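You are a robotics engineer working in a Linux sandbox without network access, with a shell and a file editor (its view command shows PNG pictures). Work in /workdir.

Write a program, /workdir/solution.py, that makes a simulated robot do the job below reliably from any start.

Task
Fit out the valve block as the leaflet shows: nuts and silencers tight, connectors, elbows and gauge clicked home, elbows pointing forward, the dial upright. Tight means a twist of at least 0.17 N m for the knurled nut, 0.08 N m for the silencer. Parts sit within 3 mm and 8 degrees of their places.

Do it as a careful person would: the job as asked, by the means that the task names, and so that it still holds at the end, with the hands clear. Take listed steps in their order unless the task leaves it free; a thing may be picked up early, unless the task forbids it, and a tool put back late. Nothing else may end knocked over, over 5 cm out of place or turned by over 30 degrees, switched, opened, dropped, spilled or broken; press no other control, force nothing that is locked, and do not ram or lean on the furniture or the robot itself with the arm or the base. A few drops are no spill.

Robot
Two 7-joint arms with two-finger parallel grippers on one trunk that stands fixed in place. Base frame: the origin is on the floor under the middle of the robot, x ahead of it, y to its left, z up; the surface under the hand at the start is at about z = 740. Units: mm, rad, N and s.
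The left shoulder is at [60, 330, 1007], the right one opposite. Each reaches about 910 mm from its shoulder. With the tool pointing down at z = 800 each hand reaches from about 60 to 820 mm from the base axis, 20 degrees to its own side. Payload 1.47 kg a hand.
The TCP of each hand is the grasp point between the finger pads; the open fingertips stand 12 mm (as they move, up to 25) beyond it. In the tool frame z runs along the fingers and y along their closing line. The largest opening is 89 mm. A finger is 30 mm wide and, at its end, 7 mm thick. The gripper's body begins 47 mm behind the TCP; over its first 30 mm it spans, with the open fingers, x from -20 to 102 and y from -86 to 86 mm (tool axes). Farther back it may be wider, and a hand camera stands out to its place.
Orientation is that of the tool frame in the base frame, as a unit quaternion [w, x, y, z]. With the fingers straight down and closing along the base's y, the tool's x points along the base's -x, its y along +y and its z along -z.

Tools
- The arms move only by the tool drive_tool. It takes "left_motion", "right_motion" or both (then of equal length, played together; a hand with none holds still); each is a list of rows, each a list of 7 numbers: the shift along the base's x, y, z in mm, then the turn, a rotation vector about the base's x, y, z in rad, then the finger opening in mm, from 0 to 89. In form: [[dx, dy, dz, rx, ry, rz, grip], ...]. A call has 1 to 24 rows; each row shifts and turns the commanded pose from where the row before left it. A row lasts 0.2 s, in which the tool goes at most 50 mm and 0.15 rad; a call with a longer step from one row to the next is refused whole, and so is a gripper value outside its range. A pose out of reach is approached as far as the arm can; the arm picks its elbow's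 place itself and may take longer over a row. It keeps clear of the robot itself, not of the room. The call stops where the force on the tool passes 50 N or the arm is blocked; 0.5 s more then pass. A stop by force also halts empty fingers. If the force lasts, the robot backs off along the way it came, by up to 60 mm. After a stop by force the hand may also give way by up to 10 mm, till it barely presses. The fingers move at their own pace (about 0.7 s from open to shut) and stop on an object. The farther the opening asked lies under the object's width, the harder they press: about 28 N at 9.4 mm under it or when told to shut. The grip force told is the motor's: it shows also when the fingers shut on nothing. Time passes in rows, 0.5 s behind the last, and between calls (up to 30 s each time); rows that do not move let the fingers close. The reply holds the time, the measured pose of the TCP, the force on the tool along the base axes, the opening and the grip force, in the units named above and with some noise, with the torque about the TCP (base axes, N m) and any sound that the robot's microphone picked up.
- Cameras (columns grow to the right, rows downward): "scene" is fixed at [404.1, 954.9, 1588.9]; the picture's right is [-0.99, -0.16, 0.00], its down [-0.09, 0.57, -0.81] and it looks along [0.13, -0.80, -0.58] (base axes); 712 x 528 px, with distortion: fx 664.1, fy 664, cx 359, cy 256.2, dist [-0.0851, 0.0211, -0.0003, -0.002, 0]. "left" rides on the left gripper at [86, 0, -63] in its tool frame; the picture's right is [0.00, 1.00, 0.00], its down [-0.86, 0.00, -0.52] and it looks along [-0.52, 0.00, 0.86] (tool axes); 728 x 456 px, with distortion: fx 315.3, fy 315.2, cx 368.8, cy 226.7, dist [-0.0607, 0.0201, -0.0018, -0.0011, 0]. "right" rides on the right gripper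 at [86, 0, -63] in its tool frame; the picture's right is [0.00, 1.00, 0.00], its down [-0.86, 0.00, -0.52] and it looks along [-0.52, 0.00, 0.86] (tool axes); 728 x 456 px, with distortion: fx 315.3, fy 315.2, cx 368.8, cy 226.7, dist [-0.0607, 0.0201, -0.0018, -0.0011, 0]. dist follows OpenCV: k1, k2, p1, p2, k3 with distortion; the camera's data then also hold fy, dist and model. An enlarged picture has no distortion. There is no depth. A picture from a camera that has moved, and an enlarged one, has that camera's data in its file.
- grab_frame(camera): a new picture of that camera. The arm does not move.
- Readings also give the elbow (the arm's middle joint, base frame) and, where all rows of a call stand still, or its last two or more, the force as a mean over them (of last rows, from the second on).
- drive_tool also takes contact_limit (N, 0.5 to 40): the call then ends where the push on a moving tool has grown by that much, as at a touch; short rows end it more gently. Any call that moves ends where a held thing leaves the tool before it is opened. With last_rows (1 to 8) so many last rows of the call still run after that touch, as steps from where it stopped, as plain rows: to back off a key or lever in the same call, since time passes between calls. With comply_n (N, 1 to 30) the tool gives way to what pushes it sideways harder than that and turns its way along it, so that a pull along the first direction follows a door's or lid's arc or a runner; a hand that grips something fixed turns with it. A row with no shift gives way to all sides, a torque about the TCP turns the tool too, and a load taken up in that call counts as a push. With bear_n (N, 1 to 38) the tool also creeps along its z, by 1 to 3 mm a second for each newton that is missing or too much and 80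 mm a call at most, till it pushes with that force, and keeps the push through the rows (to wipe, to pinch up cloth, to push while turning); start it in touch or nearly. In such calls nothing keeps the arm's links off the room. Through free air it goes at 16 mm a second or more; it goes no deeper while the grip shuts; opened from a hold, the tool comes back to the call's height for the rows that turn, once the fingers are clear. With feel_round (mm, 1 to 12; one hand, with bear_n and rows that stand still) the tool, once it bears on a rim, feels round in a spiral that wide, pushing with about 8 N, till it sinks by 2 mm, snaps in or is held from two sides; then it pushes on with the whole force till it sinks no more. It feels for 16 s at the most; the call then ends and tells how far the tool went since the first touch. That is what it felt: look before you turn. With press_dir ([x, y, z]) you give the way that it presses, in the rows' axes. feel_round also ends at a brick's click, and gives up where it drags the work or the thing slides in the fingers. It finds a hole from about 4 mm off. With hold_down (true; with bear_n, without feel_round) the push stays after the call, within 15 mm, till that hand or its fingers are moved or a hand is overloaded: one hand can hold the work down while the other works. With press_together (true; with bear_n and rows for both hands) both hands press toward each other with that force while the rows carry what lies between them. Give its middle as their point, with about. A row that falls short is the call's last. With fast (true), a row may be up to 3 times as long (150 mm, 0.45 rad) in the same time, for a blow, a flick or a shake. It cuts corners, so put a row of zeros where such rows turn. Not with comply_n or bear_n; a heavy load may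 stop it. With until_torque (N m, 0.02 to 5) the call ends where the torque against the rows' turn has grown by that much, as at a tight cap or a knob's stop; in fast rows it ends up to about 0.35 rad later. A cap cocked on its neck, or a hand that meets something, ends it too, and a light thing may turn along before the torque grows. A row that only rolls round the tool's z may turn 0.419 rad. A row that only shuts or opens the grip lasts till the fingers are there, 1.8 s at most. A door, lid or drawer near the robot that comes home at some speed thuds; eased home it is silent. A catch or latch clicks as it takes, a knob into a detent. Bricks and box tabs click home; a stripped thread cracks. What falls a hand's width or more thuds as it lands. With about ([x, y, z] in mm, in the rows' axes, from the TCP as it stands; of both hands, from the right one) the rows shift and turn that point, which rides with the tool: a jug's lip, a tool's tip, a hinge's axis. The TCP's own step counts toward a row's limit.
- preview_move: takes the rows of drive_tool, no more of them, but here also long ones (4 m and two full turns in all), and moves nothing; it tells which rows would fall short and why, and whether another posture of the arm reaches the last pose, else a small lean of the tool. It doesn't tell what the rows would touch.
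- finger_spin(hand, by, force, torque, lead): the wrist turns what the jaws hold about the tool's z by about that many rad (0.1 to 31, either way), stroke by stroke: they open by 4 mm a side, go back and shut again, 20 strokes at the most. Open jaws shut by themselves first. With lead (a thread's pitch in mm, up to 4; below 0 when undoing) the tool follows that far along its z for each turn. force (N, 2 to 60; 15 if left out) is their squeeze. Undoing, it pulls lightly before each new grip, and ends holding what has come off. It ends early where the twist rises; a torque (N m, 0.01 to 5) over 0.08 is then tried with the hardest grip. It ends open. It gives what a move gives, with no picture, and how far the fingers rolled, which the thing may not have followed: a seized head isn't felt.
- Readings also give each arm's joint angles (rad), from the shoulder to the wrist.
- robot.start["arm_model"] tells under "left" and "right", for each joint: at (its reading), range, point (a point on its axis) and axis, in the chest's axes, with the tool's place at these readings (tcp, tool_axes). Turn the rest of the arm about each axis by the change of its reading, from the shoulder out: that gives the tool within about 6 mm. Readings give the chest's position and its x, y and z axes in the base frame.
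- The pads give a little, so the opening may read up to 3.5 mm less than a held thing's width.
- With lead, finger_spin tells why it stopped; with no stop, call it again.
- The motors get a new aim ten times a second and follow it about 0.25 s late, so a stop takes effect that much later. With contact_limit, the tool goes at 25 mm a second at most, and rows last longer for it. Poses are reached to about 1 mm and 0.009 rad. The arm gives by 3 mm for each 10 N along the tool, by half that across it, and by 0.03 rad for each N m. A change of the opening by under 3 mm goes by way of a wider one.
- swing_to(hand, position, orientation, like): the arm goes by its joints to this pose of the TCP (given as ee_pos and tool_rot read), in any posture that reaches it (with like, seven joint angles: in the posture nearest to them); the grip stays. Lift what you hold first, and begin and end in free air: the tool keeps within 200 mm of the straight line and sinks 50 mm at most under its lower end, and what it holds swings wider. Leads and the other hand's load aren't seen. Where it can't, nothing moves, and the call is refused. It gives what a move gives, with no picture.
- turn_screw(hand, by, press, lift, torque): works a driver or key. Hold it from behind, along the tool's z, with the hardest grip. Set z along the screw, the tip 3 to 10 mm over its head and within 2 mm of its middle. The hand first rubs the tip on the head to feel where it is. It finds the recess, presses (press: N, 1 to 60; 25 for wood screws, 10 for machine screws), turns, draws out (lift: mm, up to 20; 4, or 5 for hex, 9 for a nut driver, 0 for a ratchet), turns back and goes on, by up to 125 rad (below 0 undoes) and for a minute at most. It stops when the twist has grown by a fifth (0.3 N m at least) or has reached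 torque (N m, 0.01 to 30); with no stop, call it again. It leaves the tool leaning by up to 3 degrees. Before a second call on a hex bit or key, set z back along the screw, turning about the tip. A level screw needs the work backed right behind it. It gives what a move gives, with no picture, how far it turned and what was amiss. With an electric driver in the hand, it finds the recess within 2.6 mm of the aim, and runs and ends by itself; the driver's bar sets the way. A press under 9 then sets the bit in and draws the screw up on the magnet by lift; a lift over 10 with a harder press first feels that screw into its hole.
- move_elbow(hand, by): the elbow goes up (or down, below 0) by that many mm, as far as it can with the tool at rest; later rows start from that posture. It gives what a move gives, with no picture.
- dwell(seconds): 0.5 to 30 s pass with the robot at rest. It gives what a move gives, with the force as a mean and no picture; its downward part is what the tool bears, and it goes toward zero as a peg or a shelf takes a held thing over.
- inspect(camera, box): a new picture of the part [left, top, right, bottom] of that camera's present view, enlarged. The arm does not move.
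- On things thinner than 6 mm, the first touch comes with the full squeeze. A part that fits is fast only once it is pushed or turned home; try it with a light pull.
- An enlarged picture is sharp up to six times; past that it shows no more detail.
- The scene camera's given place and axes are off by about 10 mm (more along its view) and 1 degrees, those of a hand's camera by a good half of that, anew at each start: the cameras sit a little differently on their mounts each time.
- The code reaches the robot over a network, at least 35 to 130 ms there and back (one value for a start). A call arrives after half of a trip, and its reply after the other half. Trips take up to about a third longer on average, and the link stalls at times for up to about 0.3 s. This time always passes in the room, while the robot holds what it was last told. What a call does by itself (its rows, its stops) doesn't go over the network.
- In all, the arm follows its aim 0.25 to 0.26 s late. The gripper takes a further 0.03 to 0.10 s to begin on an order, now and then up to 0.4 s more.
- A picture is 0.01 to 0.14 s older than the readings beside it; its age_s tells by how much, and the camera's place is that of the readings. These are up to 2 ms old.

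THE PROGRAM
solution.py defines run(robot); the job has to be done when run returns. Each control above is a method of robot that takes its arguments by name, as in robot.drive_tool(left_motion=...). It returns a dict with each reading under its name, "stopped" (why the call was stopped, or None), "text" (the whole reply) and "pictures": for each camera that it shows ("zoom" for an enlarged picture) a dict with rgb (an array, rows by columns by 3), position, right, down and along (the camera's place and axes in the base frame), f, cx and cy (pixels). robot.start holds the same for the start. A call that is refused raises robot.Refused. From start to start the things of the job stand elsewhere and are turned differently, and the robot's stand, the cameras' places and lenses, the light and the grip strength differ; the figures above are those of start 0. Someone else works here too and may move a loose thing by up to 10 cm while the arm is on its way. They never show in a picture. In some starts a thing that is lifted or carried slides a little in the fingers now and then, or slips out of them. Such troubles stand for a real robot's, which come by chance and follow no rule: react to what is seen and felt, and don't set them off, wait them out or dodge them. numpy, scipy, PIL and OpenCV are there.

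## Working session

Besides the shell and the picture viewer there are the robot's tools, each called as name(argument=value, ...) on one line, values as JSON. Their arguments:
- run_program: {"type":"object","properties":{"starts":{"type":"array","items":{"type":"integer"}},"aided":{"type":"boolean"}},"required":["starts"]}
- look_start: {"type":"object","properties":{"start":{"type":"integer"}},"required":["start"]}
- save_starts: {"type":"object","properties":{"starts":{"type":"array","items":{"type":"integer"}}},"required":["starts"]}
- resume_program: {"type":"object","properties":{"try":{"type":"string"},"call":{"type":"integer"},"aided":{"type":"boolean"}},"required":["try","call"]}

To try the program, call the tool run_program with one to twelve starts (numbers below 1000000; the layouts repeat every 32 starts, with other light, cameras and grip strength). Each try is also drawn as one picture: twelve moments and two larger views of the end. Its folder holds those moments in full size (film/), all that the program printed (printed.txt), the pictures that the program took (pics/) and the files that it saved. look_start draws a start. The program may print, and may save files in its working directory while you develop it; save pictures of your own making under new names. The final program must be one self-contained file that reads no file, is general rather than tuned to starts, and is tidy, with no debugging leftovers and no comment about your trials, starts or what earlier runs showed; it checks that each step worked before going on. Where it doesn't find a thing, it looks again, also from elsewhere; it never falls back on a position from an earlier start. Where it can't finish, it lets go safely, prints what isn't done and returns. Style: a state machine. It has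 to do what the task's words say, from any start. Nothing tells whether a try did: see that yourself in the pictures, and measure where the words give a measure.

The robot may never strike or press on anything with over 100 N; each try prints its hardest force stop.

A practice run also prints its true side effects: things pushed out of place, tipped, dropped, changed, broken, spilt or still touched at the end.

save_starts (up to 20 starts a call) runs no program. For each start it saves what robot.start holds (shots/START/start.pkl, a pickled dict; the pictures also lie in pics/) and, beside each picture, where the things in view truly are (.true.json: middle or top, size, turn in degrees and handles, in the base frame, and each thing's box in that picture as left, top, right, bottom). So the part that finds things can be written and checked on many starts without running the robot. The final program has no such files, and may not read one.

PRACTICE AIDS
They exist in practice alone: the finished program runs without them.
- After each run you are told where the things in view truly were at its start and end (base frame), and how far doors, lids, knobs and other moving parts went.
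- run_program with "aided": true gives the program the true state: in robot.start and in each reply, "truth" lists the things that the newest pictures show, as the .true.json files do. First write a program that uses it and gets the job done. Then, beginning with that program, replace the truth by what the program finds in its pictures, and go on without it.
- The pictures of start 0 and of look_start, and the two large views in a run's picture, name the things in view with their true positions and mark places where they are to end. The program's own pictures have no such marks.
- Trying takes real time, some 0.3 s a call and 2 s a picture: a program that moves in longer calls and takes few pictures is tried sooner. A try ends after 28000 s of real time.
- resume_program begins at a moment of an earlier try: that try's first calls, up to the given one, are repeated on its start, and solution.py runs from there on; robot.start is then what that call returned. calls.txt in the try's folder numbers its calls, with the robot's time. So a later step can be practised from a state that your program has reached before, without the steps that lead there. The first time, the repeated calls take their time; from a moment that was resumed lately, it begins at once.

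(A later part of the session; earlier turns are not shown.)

View /workdir/tmp/m.png

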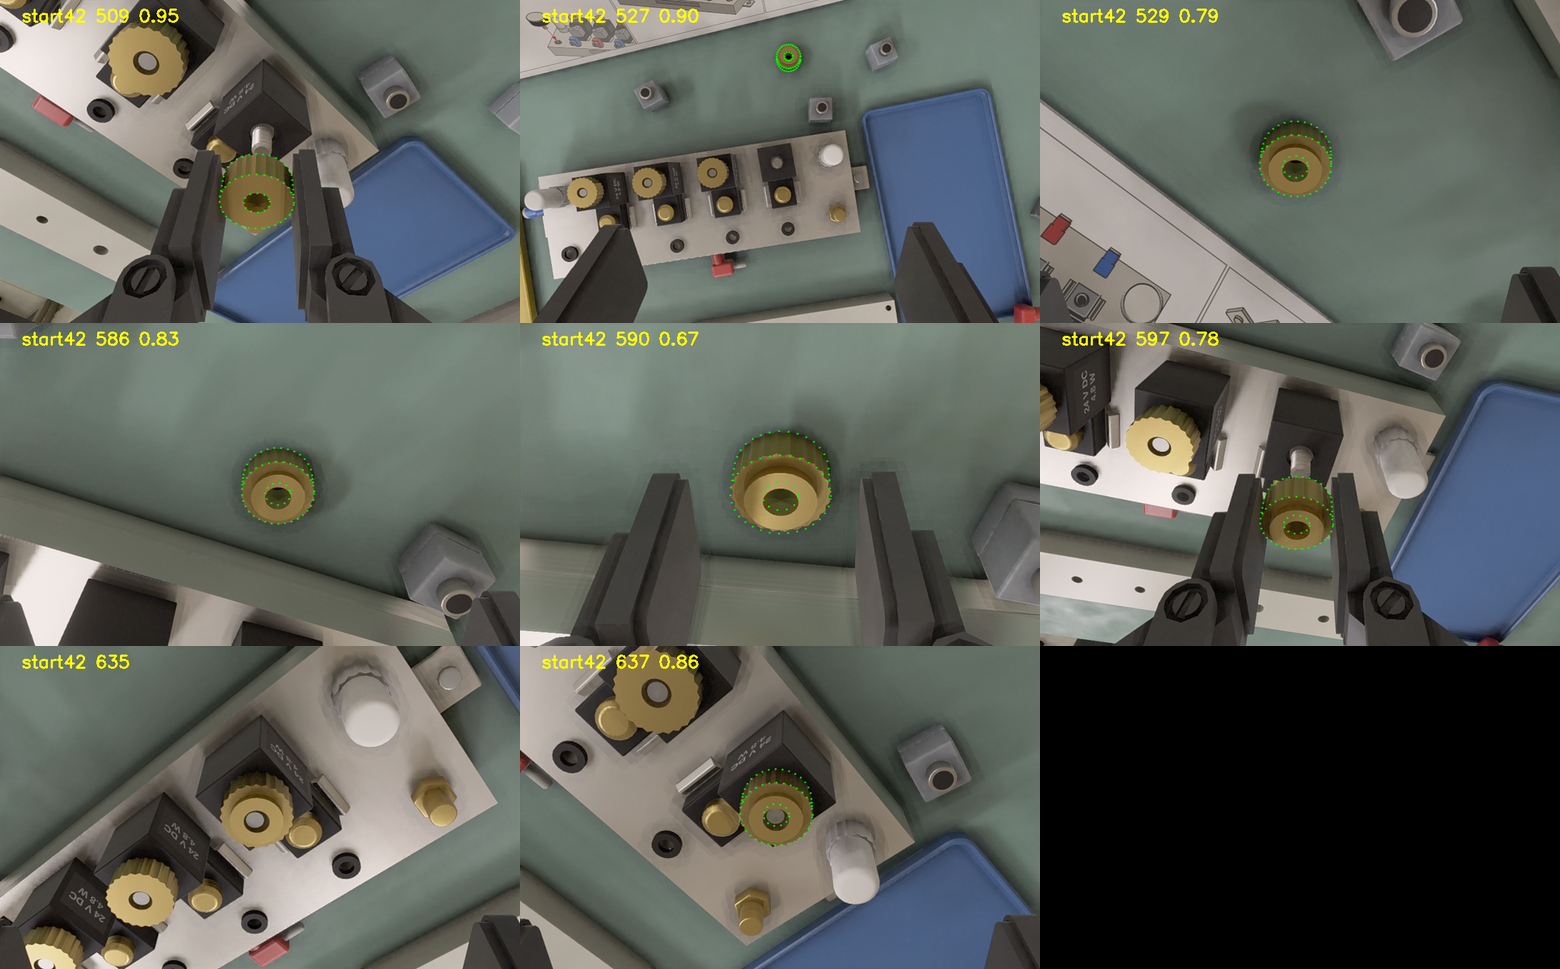

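```bash
cd /workdir; for r in runs/026_* runs/025_*; do echo == $r; grep -A3 "^# screw.*nut" $r/log.txt | grep "drive" | sed 's/  */ /g; s/ q7.*//; s/\[ /[/g' | cut -c1-120; grep -B1 "^# screw.*nut" $r/log.txt | grep -o "rel \[[^]]*\]" | tr '\n' ' '; echo; done 2>&1 | head -90
```

```text
== runs/026_start32
 299 drive r {'bear_n': 5} t689 [27.9 80.4 68.7] rel [0.81 -0.86 5.99] F [-0.6 -1.3 5.1] Tz 0.02 w 23.90 q [0.6 1. -0.4 
 300 drive r t691 [27.9 80.4 68.6] F [-0.8 0.3 0.6] Tz 0.00 w 37.10 q [0.6 1. -0.4 1. 0.3 1.2 2. ] room 97 
 335 drive r {'bear_n': 5} t878 [34.4 34.7 67.7] rel [0.51 -0.64 6.52] F [-1.2 -2. 3.6] Tz 0.02 w 24.00 q [0.4 0.9 -0.1 
 336 drive r t879 [34.4 34.7 67.6] F [-0.2 1. -0.1] Tz 0.01 w 35.90 q [0.4 0.9 -0.1 1.1 0.1 1.2 2.5] room 93 
 389 drive r {'bear_n': 5} t1093 [28.1 -26.4 67.4] rel [-0.24 0.77 6.36] F [0.8 0.9 3.7] Tz 0.02 w 23.50 q [0.5 0.8 -0.4
 390 drive r t1094 [28. -26.5 67.3] F [-1.1 -0.2 0.4] Tz 0.03 w 35.80 q [0.5 0.8 -0.4 1.3 0.3 1.1 1.3] room 120 
 439 drive r {'bear_n': 5} t1308 [27.9 -80.8 68.2] rel [-0.59 1.9 6.12] F [-0.3 1.9 2.6] Tz 0.02 w 24.80 q [0.4 0.8 -0.4
 440 drive r t1310 [27.9 -80.7 68. ] F [0.6 0.6 0.3] Tz 0.01 w 36.70 q [0.4 0.8 -0.4 1.3 0.3 1.1 0.9] room 134 
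rel [-0.06  0.1   6.79] rel [-0.14 -0.17  6.89] rel [ 0.19 -0.42  6.96] rel [ 0.01 -0.91  6.72] 
== runs/026_start34
 281 drive r {'bear_n': 5} t619 [27.8 81.1 68.9] rel [0.54 1.42 6.65] F [-0.8 -0.4 5.2] Tz -0.02 w 24.90 q [1. 0.4 -0.4 
 282 drive r t620 [28. 80.8 68.7] F [0.5 0.9 -0.3] Tz 0.02 w 36.90 q [1. 0.4 -0.4 1.9 0.2 0.8 2.5] room 92 
 318 drive r {'bear_n': 5} t795 [27.8 27.3 69. ] rel [-0.07 1.8 6.32] F [-1.7 2. 5.2] Tz 0.01 w 24.80 q [0.9 0.3 -0.3 2.
 319 drive r t796 [27.7 27.3 69. ] F [0.3 0.3 -0.1] Tz 0.00 w 36.90 q [0.9 0.3 -0.3 2. 0.1 0.8 2.4] room 92 
 354 drive l {'bear_n': 5} t980 [28.5 -26.5 69.2] rel [0.66 1.41 6.94] F [-1.8 5. 4.4] Tz 0.01 w 23.90 q [0.4 0.7 0.5 1.
 355 drive l t981 [28.5 -26.5 69.2] F [0.9 0.1 0.6] Tz 0.02 w 37.20 q [0.4 0.7 0.5 1.5 -0.4 1. -2.3] room 141 
 388 drive r {'bear_n': 5} t1159 [26.6 -81.2 68.9] rel [-1.09 0.32 6.67] F [-3.5 -1. 4.8] Tz 0.03 w 24.00 q [0.5 0.2 -0.
 389 drive r t1160 [26.6 -81.2 68.9] F [-0.5 0.7 0.4] Tz -0.02 w 37.20 q [0.5 0.2 -0.1 2.2 0. 0.7 0.2] room 91 
rel [-0.35 -0.15  7.15] rel [-0.46 -0.26  6.82] rel [ 0.37 -0.27  7.33] rel [ 0.67 -0.44  6.97] 
== runs/026_start36
 315 drive r {'bear_n': 5} t707 [28.3 81.7 68.2] rel [0. -0.82 6.61] F [-6. -2.5 6.2] Tz 0.03 w 24.90 q [0.6 0.9 -0.4 1.
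 316 drive r t709 [28.2 81.7 68.4] F [0.6 -0.2 -0.6] Tz -0.02 w 36.50 q [0.6 0.9 -0.4 1.1 0.3 1.2 -0.2] room 157 
 350 drive r {'bear_n': 5} t884 [32. 32. 69.1] rel [0.62 0.22 6.7 ] F [-3. 0.4 4.6] Tz 0.00 w 25.00 q [0.5 0.8 -0.4 1.2 
 351 drive r t885 [32. 32. 69.1] F [-0.9 -0.9 -0.7] Tz 0.00 w 36.70 q [0.5 0.8 -0.4 1.2 0.3 1.1 2.3] room 92 
 391 drive r {'bear_n': 5} t1066 [27.7 -26.9 69.4] rel [0.12 -0.09 7.19] F [-2.6 -1.2 5.2] Tz 0.01 w 24.20 q [0.5 0.8 -0
 392 drive r t1068 [27.7 -26.9 69.3] F [0.3 0.1 -0.2] Tz 0.00 w 35.90 q [0.5 0.8 -0.4 1.4 0.4 1.1 2.5] room 92 
 423 drive r {'bear_n': 5} t1245 [28.6 -80.1 68.2] rel [1.04 0.07 6.68] F [0.6 0.1 6. ] Tz 0.02 w 24.90 q [0.4 0.8 -0.5 
 424 drive r t1246 [28.5 -80.2 68. ] F [-0.1 -0.4 -0.2] Tz 0.01 w 36.90 q [0.4 0.8 -0.4 1.4 0.4 1.1 2.4] room 92 
rel [0.3  0.   7.11] rel [-0.24 -0.07  7.12] rel [ 0.06 -0.09  7.48] rel [-0.28  0.43  7.38] 
== runs/026_start37
 254 drive r {'bear_n': 5} t599 [28.6 81.9 68.1] rel [0.74 0.45 6.12] F [0.3 -0.6 4.3] Tz 0.04 w 24.00 q [0.8 0.9 -0.4 1
 255 drive r t600 [28.6 81.9 68.1] F [0.5 -0.2 0.2] Tz 0.01 w 37.50 q [0.8 0.9 -0.4 1.2 0.3 1.1 2.3] room 92 
 288 drive r {'bear_n': 5} t780 [32.1 31.6 72.9] rel [0.44 0.13 6.36] F [0.1 -0.8 3.1] Tz 0.05 w 23.90 q [0.7 0.8 -0.4 1
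 289 drive r t782 [32.1 31.6 72.8] F [0. 0. 0.5] Tz 0.02 w 37.10 q [0.7 0.8 -0.4 1.3 0.3 1.1 2.5] room 92 
 341 drive r {'bear_n': 5} t989 [27.5 -27.1 68.9] rel [0.26 0.2 6.79] F [0.5 0.6 3.6] Tz 0.01 w 24.90 q [0.6 0.7 -0.4 1.
 342 drive r t991 [27.5 -27.1 68.8] F [-0.4 -0.5 0.6] Tz -0.01 w 36.90 q [0.6 0.7 -0.4 1.5 0.3 1. 0.6] room 147 
 396 drive r {'bear_n': 5} t1197 [28.3 -80.3 67.8] rel [0.41 1. 6.2 ] F [-2.9 -0.3 4.9] Tz 0.01 w 24.00 q [0.6 0.6 -0.4 
 397 drive r t1198 [28.3 -80.3 67.8] F [0.7 -0.2 0.9] Tz 0.01 w 36.90 q [0.6 0.6 -0.4 1.6 0.3 1. 1.5] room 109 
rel [ 0.21 -0.23  9.42] rel [-0.09  0.01  7.19] rel [ 0.32 -0.62  7.39] rel [ 0.59  0.48 10.2 ] 
== runs/026_start38
 241 drive r {'bear_n': 5} t594 [29. 80.7 67.6] rel [0.7 0.34 6.13] F [-3.7 -0.4 5.2] Tz 0.01 w 23.90 q [0.9 0.5 -0.4 1.
 242 drive r t596 [29. 80.8 67.7] F [-0.4 -0.2 -0.7] Tz -0.01 w 36.20 q [0.9 0.5 -0.4 1.8 0.2 0.9 2.3] room 91 
 273 drive r {'bear_n': 5} t775 [28.9 26.7 68.7] rel [-0.2 1.25 6.3 ] F [-2.6 -0.8 3.9] Tz 0.01 w 24.00 q [0.7 0.4 -0.3 
 274 drive r t776 [28.8 26.7 68.7] F [-0.3 -0.5 0.8] Tz 0.02 w 37.20 q [0.7 0.4 -0.3 2. 0.2 0.8 1.2] room 120 
 312 drive r {'bear_n': 5} t957 [28.2 -27.1 69.1] rel [0.68 0.57 6.62] F [-1.8 -1.2 2.9] Tz 0.05 w 23.80 q [0.6 0.3 -0.3
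 313 drive r t958 [28.2 -27.1 69.1] F [-0.3 0.2 0.2] Tz 0.01 w 36.00 q [0.6 0.3 -0.3 2. 0.1 0.8 1.7] room 104 
 362 drive r {'bear_n': 5} t1162 [28.4 -81.8 68.8] rel [0.57 0.31 6.44] F [-1.1 1.3 5. ] Tz 0.04 w 23.80 q [0.5 0.3 -0.3
 363 drive r t1164 [28.4 -81.8 68.7] F [-0.8 -0.3 -0.2] Tz -0.04 w 37.40 q [0.5 0.3 -0.3 2.1 0.1 0.8 1.3] room 116 
rel [-0.11 -0.29  6.73] rel [ 0.58 -0.56  6.8 ] rel [-0.1  -0.5   7.02] rel [ 0.06 -0.18  7.04] 
== runs/026_start39
 228 drive r {'bear_n': 5} t557 [28.7 81.1 68.3] rel [-1.14 -0.06 6.23] F [-3.5 -0.5 4.2] Tz 0.01 w 23.90 q [0.7 0.7 -0.
 229 drive r t558 [28.6 81. 68.3] F [0.6 -0.1 0.8] Tz 0.02 w 37.20 q [0.7 0.7 -0.4 1.5 0.3 1. 0.1] room 159 
 268 drive r {'bear_n': 5} t744 [27.3 27.8 68.5] rel [-1.26 -0.13 6.22] F [-1.9 -1.9 2.6] Tz 0.03 w 23.90 q [0.6 0.6 -0.
 269 drive r t745 [27.6 28.5 65.9] F [0.2 -0.2 0.7] Tz -0.02 w 37.30 q [0.6 0.6 -0.4 1.6 0.3 1. 1.3] room 118 
 303 drive r {'bear_n': 5} t921 [28. -26.4 68.3] rel [0.52 -0.33 6.53] F [1.5 1.5 2.5] Tz 0.03 w 24.00 q [0.5 0.6 -0.4 1
 304 drive r t922 [27.9 -26.7 65.9] F [-0.1 -0.4 0.5] Tz -0.03 w 37.50 q [0.5 0.6 -0.4 1.6 0.3 0.9 2.3] room 93 
 413 drive r {'bear_n': 5} t1231 [27.8 -80.8 68.7] rel [-0.58 0.35 6.98] F [-2. -0.6 4.4] Tz 0.02 w 24.90 q [0.4 0.6 -0.
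 414 drive r t1233 [27.8 -80.8 68.7] F [0.4 0.1 0.1] Tz 0.00 w 36.70 q [0.4 0.6 -0.4 1.7 0.3 0.9 1.4] room 115 
rel [-0.03 -0.38  7.03] rel [-0.25 -0.16  7.01] rel [-0.23  0.41  7.13] rel [-0.4  -0.08  7.48] 
== runs/026_start42
 352 drive r {'bear_n': 5} t744 [29.2 80.9 68.2] rel [-0.31 1.06 6.01] F [-0.4 0.3 4.1] Tz -0.02 w 24.80 q [0.8 0.9 -0.4
 353 drive r t745 [29.2 80.9 68. ] F [-0.6 0. -0.5] Tz -0.01 w 36.80 q [0.8 0.9 -0.4 1.2 0.3 1.2 2. ] room 94 
 387 drive r {'bear_n': 5} t926 [28.1 27.4 67.9] rel [-0.27 0.4 6.29] F [-0.7 1.7 3.1] Tz 0.01 w 24.20 q [0.7 0.8 -0.4 1
 388 drive r t928 [28.1 27.3 67.8] F [-0.8 -0.3 -0.4] Tz -0.01 w 36.10 q [0.7 0.8 -0.4 1.4 0.3 1.1 1.2] room 123 
 419 drive r {'bear_n': 5} t1096 [28.5 -27.8 67.3] rel [-0.34 0.12 5.35] F [-3.2 -1.5 3.9] Tz -0.01 w 24.00 q [0.7 0.7 -
 420 drive r t1098 [28.5 -27.8 67.3] F [-0.2 0.1 0.3] Tz 0.01 w 37.40 q [0.7 0.7 -0.4 1.5 0.3 1. 2.1] room 93 
 513 drive r {'bear_n': 5} t1369 [29.7 -82. 71.9] rel [1.01 -0.75 10.05] F [0.8 -0.1 3.2] Tz 0.00 w 24.70 q [0.6 0.6 -0.
 514 drive r t1370 [29.1 -81. 68.3] F [0.4 0.1 -0.3] Tz -0.02 w 36.50 q [0.6 0.7 -0.4 1.6 0.3 1. 1.8] room 101 
 603 drive r {'bear_n': 5} t1536 [27.1 -84.1 61.2] rel [-0.45 -1.51 -2.66] F [-2.6 -1. 4.8] Tz 0.02 w 23.70 q [0.6 0.6 -
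 604 drive r t1538 [26.9 -84.1 61.2] F [0.4 0.4 0.2] Tz -0.01 w 37.30 q [0.6 0.6 -0.4 1.6 0.3 1. 2.3] room 92 
rel [-0.49 -0.37  9.51] rel [-0.12  0.01  6.98] rel [-0.27 -0.73  9.65] rel [0.26 0.11 9.95] rel [ 0.01 -0.53 -2.56] 
== runs/026_start43
 228 drive r {'bear_n': 5} t554 [28.8 81.3 67.6] rel [0.11 0.69 6.35] F [-0.2 -0.5 4.1] Tz 0.02 w 23.80 q [0.9 0.7 -0.4 
 229 drive r t556 [28.8 81.3 67.7] F [-0.3 -0.3 -0.2] Tz 0.00 w 37.10 q [0.9 0.7 -0.4 1.5 0.3 1. 2.3] room 92 
 261 drive r {'bear_n': 5} t731 [29.3 27.2 69.1] rel [0.8 -0.11 6.08] F [-2.5 -1.1 4.1] Tz 0.01 w 24.10 q [0.6 0.6 -0.2 
 262 drive r t732 [29.3 27.2 69.1] F [0.2 0.6 -0.1] Tz -0.01 w 36.60 q [0.6 0.6 -0.2 1.6 0.1 0.9 2.6] room 93 
 300 drive r {'bear_n': 5} t932 [27.7 -27.3 69. ] rel [-0.11 0.59 6.62] F [-2.7 -0.4 4.7] Tz 0.06 w 23.40 q [0.7 0.5 -0.
 301 drive r t933 [27.6 -27.3 69. ] F [0.4 -0.3 0.6] Tz 0.02 w 35.90 q [0.7 0.5 -0.4 1.7 0.2 0.9 0.9] room 135 
 356 drive r {'bear_n': 5} t1155 [28.8 -80.8 67.5] rel [0.72 0.99 6.17] F [1.3 -0.4 4.5] Tz 0.00 w 24.00 q [0.7 0.5 -0.5
 357 drive r t1156 [28.8 -80.9 67.5] F [-0.3 -0.4 -0.3] Tz 0.04 w 35.90 q [0.7 0.5 -0.5 1.8 0.3 0.9 2.3] room 92 
rel [-0.11  0.31  7.26] rel [-0.26  0.04  9.79] rel [-0.13 -0.03  6.72] rel [-0.53 -0.34  6.97] 
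== runs/025_start1
 327 drive r {'bear_n': 5} t705 [27.8 81.1 68.3] rel [-0.02 -0.35 5.42] F [-3.5 -2. 5. ] Tz 0.01 w 23.70 q [0.8 0.5 -0.3
 328 drive r t706 [27.7 81.1 68.2] F [-0.2 0.4 0.4] Tz 0.00 w 35.90 q [0.8 0.5 -0.3 1.8 0.2 0.9 0.3] room 158 
 358 drive r {'bear_n': 5} t874 [33.8 34.5 68.6] rel [-0.47 0.34 6.48] F [-2.5 0.3 3.6] Tz 0.05 w 24.90 q [0.7 0.4 -0.3 
 359 drive r t875 [33.9 34.4 68.6] F [0.5 -0.1 0.2] Tz 0.01 w 36.60 q [0.7 0.4 -0.3 1.9 0.2 0.8 2.5] room 93 
 390 drive r {'bear_n': 5} t1047 [27.9 -27.2 66.7] rel [0.49 0.92 5.5 ] F [-5.5 -0.5 5.4] Tz -0.01 w 24.90 q [0.6 0.3 -0
 391 drive r t1049 [27.9 -27.2 66.7] F [0.2 0.7 0. ] Tz 0.01 w 36.60 q [0.6 0.3 -0.3 2. 0.1 0.8 2.5] room 93 
 425 drive r {'bear_n': 5} t1226 [34.2 -73.7 72.4] rel [-0.39 0.41 6.29] F [-2.7 0.7 2.6] Tz -0.01 w 24.80 q [0.5 0.3 -0
```

```bash
cd /workdir; cat src/c_parts.py src/c_zkinds.py
```

```text
# --------------------------------------------------------------------------------- the parts
# A part's frame lies where it meets its seat, with z up and its front towards -x.

def elbow_shape(colour):
    outlet = shift(z=14.6) @ turn(-math.pi / 2 * Y)
    return Shape([Solid(box((-7, 7), (-7, 7), (0, 22), 2.4), colour),
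                  Solid(lathe([(3, 1), (3, -11.5), (2.1, -12.7)], sides=12), "pale", "stem"),
                  Solid(apply(outlet, lathe([(6.25, 5), (6.25, 16.4), (5.7, 17)], sides=16)), colour),
                  Solid(apply(outlet, rod(5.6, 16, 19.6, sides=16)), "pale", "collet"),
                  Solid(apply(outlet, disc(3, 19.7, sides=12)), "black")])


SILENCER = Shape([Solid(lathe([(4.65, 1), (4.65, -5.8), (3.65, -7)], sides=16), "white", "stub"),
                  Solid(rod(10.4, 0, 11.7), "white", "collar"),
                  Solid(rod(10.4, 11.7, 11.8), "white", "rim"),
                  Solid(lathe([(9, 5), (9, 33.2), (8.2, 35), (6.4, 35.8)]), "white")])
COIL = Shape([Solid(box((-15, 15), (-15, 15), (0, 34)), "black"),
              Solid(box((-42, -14), (-12, 12), (0, 12)), "black"),
              Solid(lathe([(7.4, 11), (7.4, 17.4), (6, 18.8)], (-30, 0), 16), "brass"),
              Solid(disc(5.3, 34, sides=16), "dark")])
NUT = Shape([Solid(rod(12.25, 2.5, 12.9), "brass", "knurl"),
             Solid(rod(12.25, 12.9, 13), "brass"),
             Solid(rod(8, 0, 3, sides=12), "brass", "boss"),
             *(Solid(disc(4.35, z, sides=16), "brass", "bore") for z in (0, 13))])
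CONNECTOR = Shape([Solid(box((-11, 11), (-11, 11), (0, 22), 0.6), "grey"),
                   Solid(lathe([(6, 21), (6, 28), (5.5, 28.6)], sides=16), "grey", "gland"),
                   Solid(disc(4.5, 28.7, sides=16), "black")])
NEEDLE, TICKS = 135, np.arange(-135, 136, 27)       # on the gauge's dial, in degrees from its top, which is towards x
GAUGE = Shape([Solid(lathe([(19, 0), (20, 1), (20, 14), (19, 15)], sides=32), "black"),
               Solid(rod(18, 15, 15.7, sides=32), "white"),
               Solid(lathe([(3.9, 1), (3.9, -18), (2.9, -19.3)], sides=12), "brass"),
               Solid(rod(1.5, 15, 16.2, sides=10), "black", "hub")])


@dataclass
class Hold:
    """A way to take a part between the pads."""
    middle: tuple       # the point midway between the pads
    width: float
    turns: list         # of the tool, before it is tilted about its closing line
    depths: tuple       # how far the fingertips may reach past the middle, the best first


class Kind:
    """A kind of part: its shape, how many there are, and how it can lie still."""

    SIDES = sphere_points(200).astype(np.float32)

    def __init__(self, name, shape, count, colours, rests, sides, period, holds, holes=()):
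        self.name, self.shape, self.count = name, shape, count
        self.colours = colours          # those by which it is noticed
        self.rests = rests              # turns with which it commonly stands or lies on a level face
        self.sides = sides              # turns that lay it down
        self.period = period            # the turn about z after which it looks the same, 0 if round
        self.holds = holds              # see Hold
        self.holes = holes              # radii of the rack's holes that take its stem; without any, it has a flat foot
        self.stem = -shape.corners[:, 2].min()
        self.proud = max(self.stem - HOLE_DEPTH, 0)     # how much of the stem then stays out of the hole

    def looks(self):
        """From each of SIDES: points spread over what shows of the part, their colours, and its area."""
        shape, steps = self.shape, np.linspace(-1, 1, 29) * self.shape.radius
        screen = level_grid(steps, steps, 0).reshape(-1, 3)
        palette = np.array([PALETTE.index(solid.colour) for solid in shape.solids])
        points, colours, areas = [], [], []
        for side in self.SIDES:
            eye, through = shape.centre + 250 * side, shape.centre + apply(align(Z, side), screen)
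            solids, depths = shape.cast(eye, through)
            hits = np.flatnonzero(solids >= 0)
            areas.append(len(hits) * (steps[1] - steps[0]) ** 2)
            hits = hits[np.linspace(0, len(hits) - 1, 56).round().astype(int)]
            points.append(eye + (through[hits] - eye) * depths[hits, None])
            colours.append(palette[solids[hits]])
        return np.float32(points), np.array(colours), np.float32(areas)

    def heart(self):
        """The middle of what shows the colours by which the part is noticed."""
        points, colours, _ = self.looks
        return points[np.isin(colours, [PALETTE.index(colour) for colour in self.colours])].mean(0)

    def points(self):
        """Points all over it."""
        return skin([solid.corners for solid in self.shape.solids], 7)

    def tips(self):
        """The corners that the part can rest on."""
        return np.float32(self.shape.corners[np.unique((self.SIDES @ self.shape.corners.T).argmax(1))])


UPRIGHT, ON_BACK, UPSIDE_DOWN = (turn(k * math.pi / 2 * Y) for k in (0, 1, 2))
ON_SIDES = [turn(k * math.pi / 2 * X) for k in (1, -1)]
ALL_ROUND = [turn(k * math.pi / 12 * Z) @ DOWN for k in range(24)]
ALONG_X, ALONG_Y, ALONG_Z = ALL_ROUND[6::12], ALL_ROUND[::12], [side @ DOWN for side in ON_SIDES]
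ON_RIM = [ON_BACK @ turn(k * math.pi / 12 * Z) for k in range(24)]
ON_FLANKS = ON_SIDES + [ON_BACK]
ELBOW_HOLDS = [Hold((-2, 0, 12.5), 14, ALONG_Y, (8, 5, 1)), Hold((-6.3, 0, 17), 26.6, ALONG_X, (4.5, 2.5, 1)),
               Hold((0, 0, 4.65), 34.7, ALONG_Z, (5, 3)), Hold((0, 0, -8), 6, ALL_ROUND[::2], (4.5, 2.5)),
               Hold((-13.5, 0, 14.6), 12.5, [turn(k * math.pi / 6 * X) @ DOWN for k in range(12)], (4.5, 2.5))]
KINDS = {kind.name: kind for kind in (
    Kind("coil", COIL, 4, ["black"], [UPRIGHT], ON_FLANKS, 2 * math.pi,
         [Hold((-3, 0, 22), 30, ALONG_Y, (10, 4)), Hold((0, 0, 27), 30, ALONG_X, (5.5, 1)),
          Hold((0, 0, 17), 34, ALONG_Z, (8, 2)), Hold((-13.5, 0, 7), 57, ALONG_X, (4, 1))]),
    Kind("gauge", GAUGE, 1, ["black", "white"], [UPRIGHT], ON_RIM, 2 * math.pi,
         [Hold((0, 0, 7.5), 40, ALL_ROUND, (5.5, 3.5))], (4.7, 5.3)),
    Kind("nut", NUT, 4, ["brass"], [UPRIGHT], ON_RIM, 0, [Hold((0, 0, 8), 24.5, ALL_ROUND, (5, 3, 1))]),
    *(Kind(colour + " elbow", elbow_shape(colour), 2, [colour], ON_SIDES + [UPSIDE_DOWN], ON_FLANKS, 2 * math.pi,
           ELBOW_HOLDS, (3.7,)) for colour in ("red", "blue")),
    Kind("silencer", SILENCER, 2, ["white"], [UPRIGHT], ON_RIM, 0,
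         [Hold((0, 0, 23), 18, ALL_ROUND, (9, 5)), Hold((0, 0, 14.4), 42.8, ALONG_Z, (7, 4))], (5.3,)),
    Kind("connector", CONNECTOR, 4, ["grey"], [UPRIGHT], ON_RIM[::6], math.pi / 2,
         [Hold((0, 0, 13), 22, ALONG_X + ALONG_Y, (9, 5, 1)), Hold((0, 0, 25.5), 12, ALL_ROUND[::2], (2.5,))]))}


@dataclass(eq=False)
class Seat:
    """A place on the block for a part."""
    kind: Kind
    pose: np.ndarray
    entry: float                # how far over its seat the part first touches
    joint: str                  # "slide", "click" or "screw"
    torque: float = 0.0         # what a screwed part is tightened to, with a margin
    carrier: object = None      # the seat of the part that it sits on
    part: object = None         # what is fitted there
    fast: bool = False          # the part last brought there was heard to click home

    @property
    def place(self):
        """The pose, as the part below has come to sit."""
        return self.carrier.part.pose @ inverse(self.carrier.pose) @ self.pose if self.carrier else self.pose

    def has_entered(self, pose):
        """Whether a part at a pose stands on the seat's axis, and lower than where it first touches."""
        local = inverse(self.place) @ pose
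        return norm(local[:2, 3]) < 3.5 and -5 < local[2, 3] < self.entry and local[2, 2] > 0.98

    def __str__(self):
        return f"the {self.kind.name} at y = {self.pose[1, 3]:.0f}"


def leaflet_steps(elbow_colours):
    """The seats, in the order of the leaflet's steps."""
    coils = [Seat(KINDS["coil"], shift(STEM_X, y), 45, "slide") for y in STATIONS]
    return ([Seat(KINDS["silencer"], shift(*at), 7, "screw", 0.13) for at in SILENCER_PORTS]
            + coils
            + [Seat(KINDS["nut"], coil.pose @ shift(z=34), 11, "screw", 0.25, coil) for coil in coils]
            + [Seat(KINDS["connector"], coil.pose @ shift(-30, 0, 12), 6.8, "click", carrier=coil) for coil in coils]
            + [Seat(KINDS[colour + " elbow"], shift(PORT_X, y, PORT_HEIGHT), 12.7, "click")
               for y, colour in zip(STATIONS, elbow_colours)]
            + [Seat(KINDS["gauge"], shift(*GAUGE_PORT, 10), 12.3, "click")])
```

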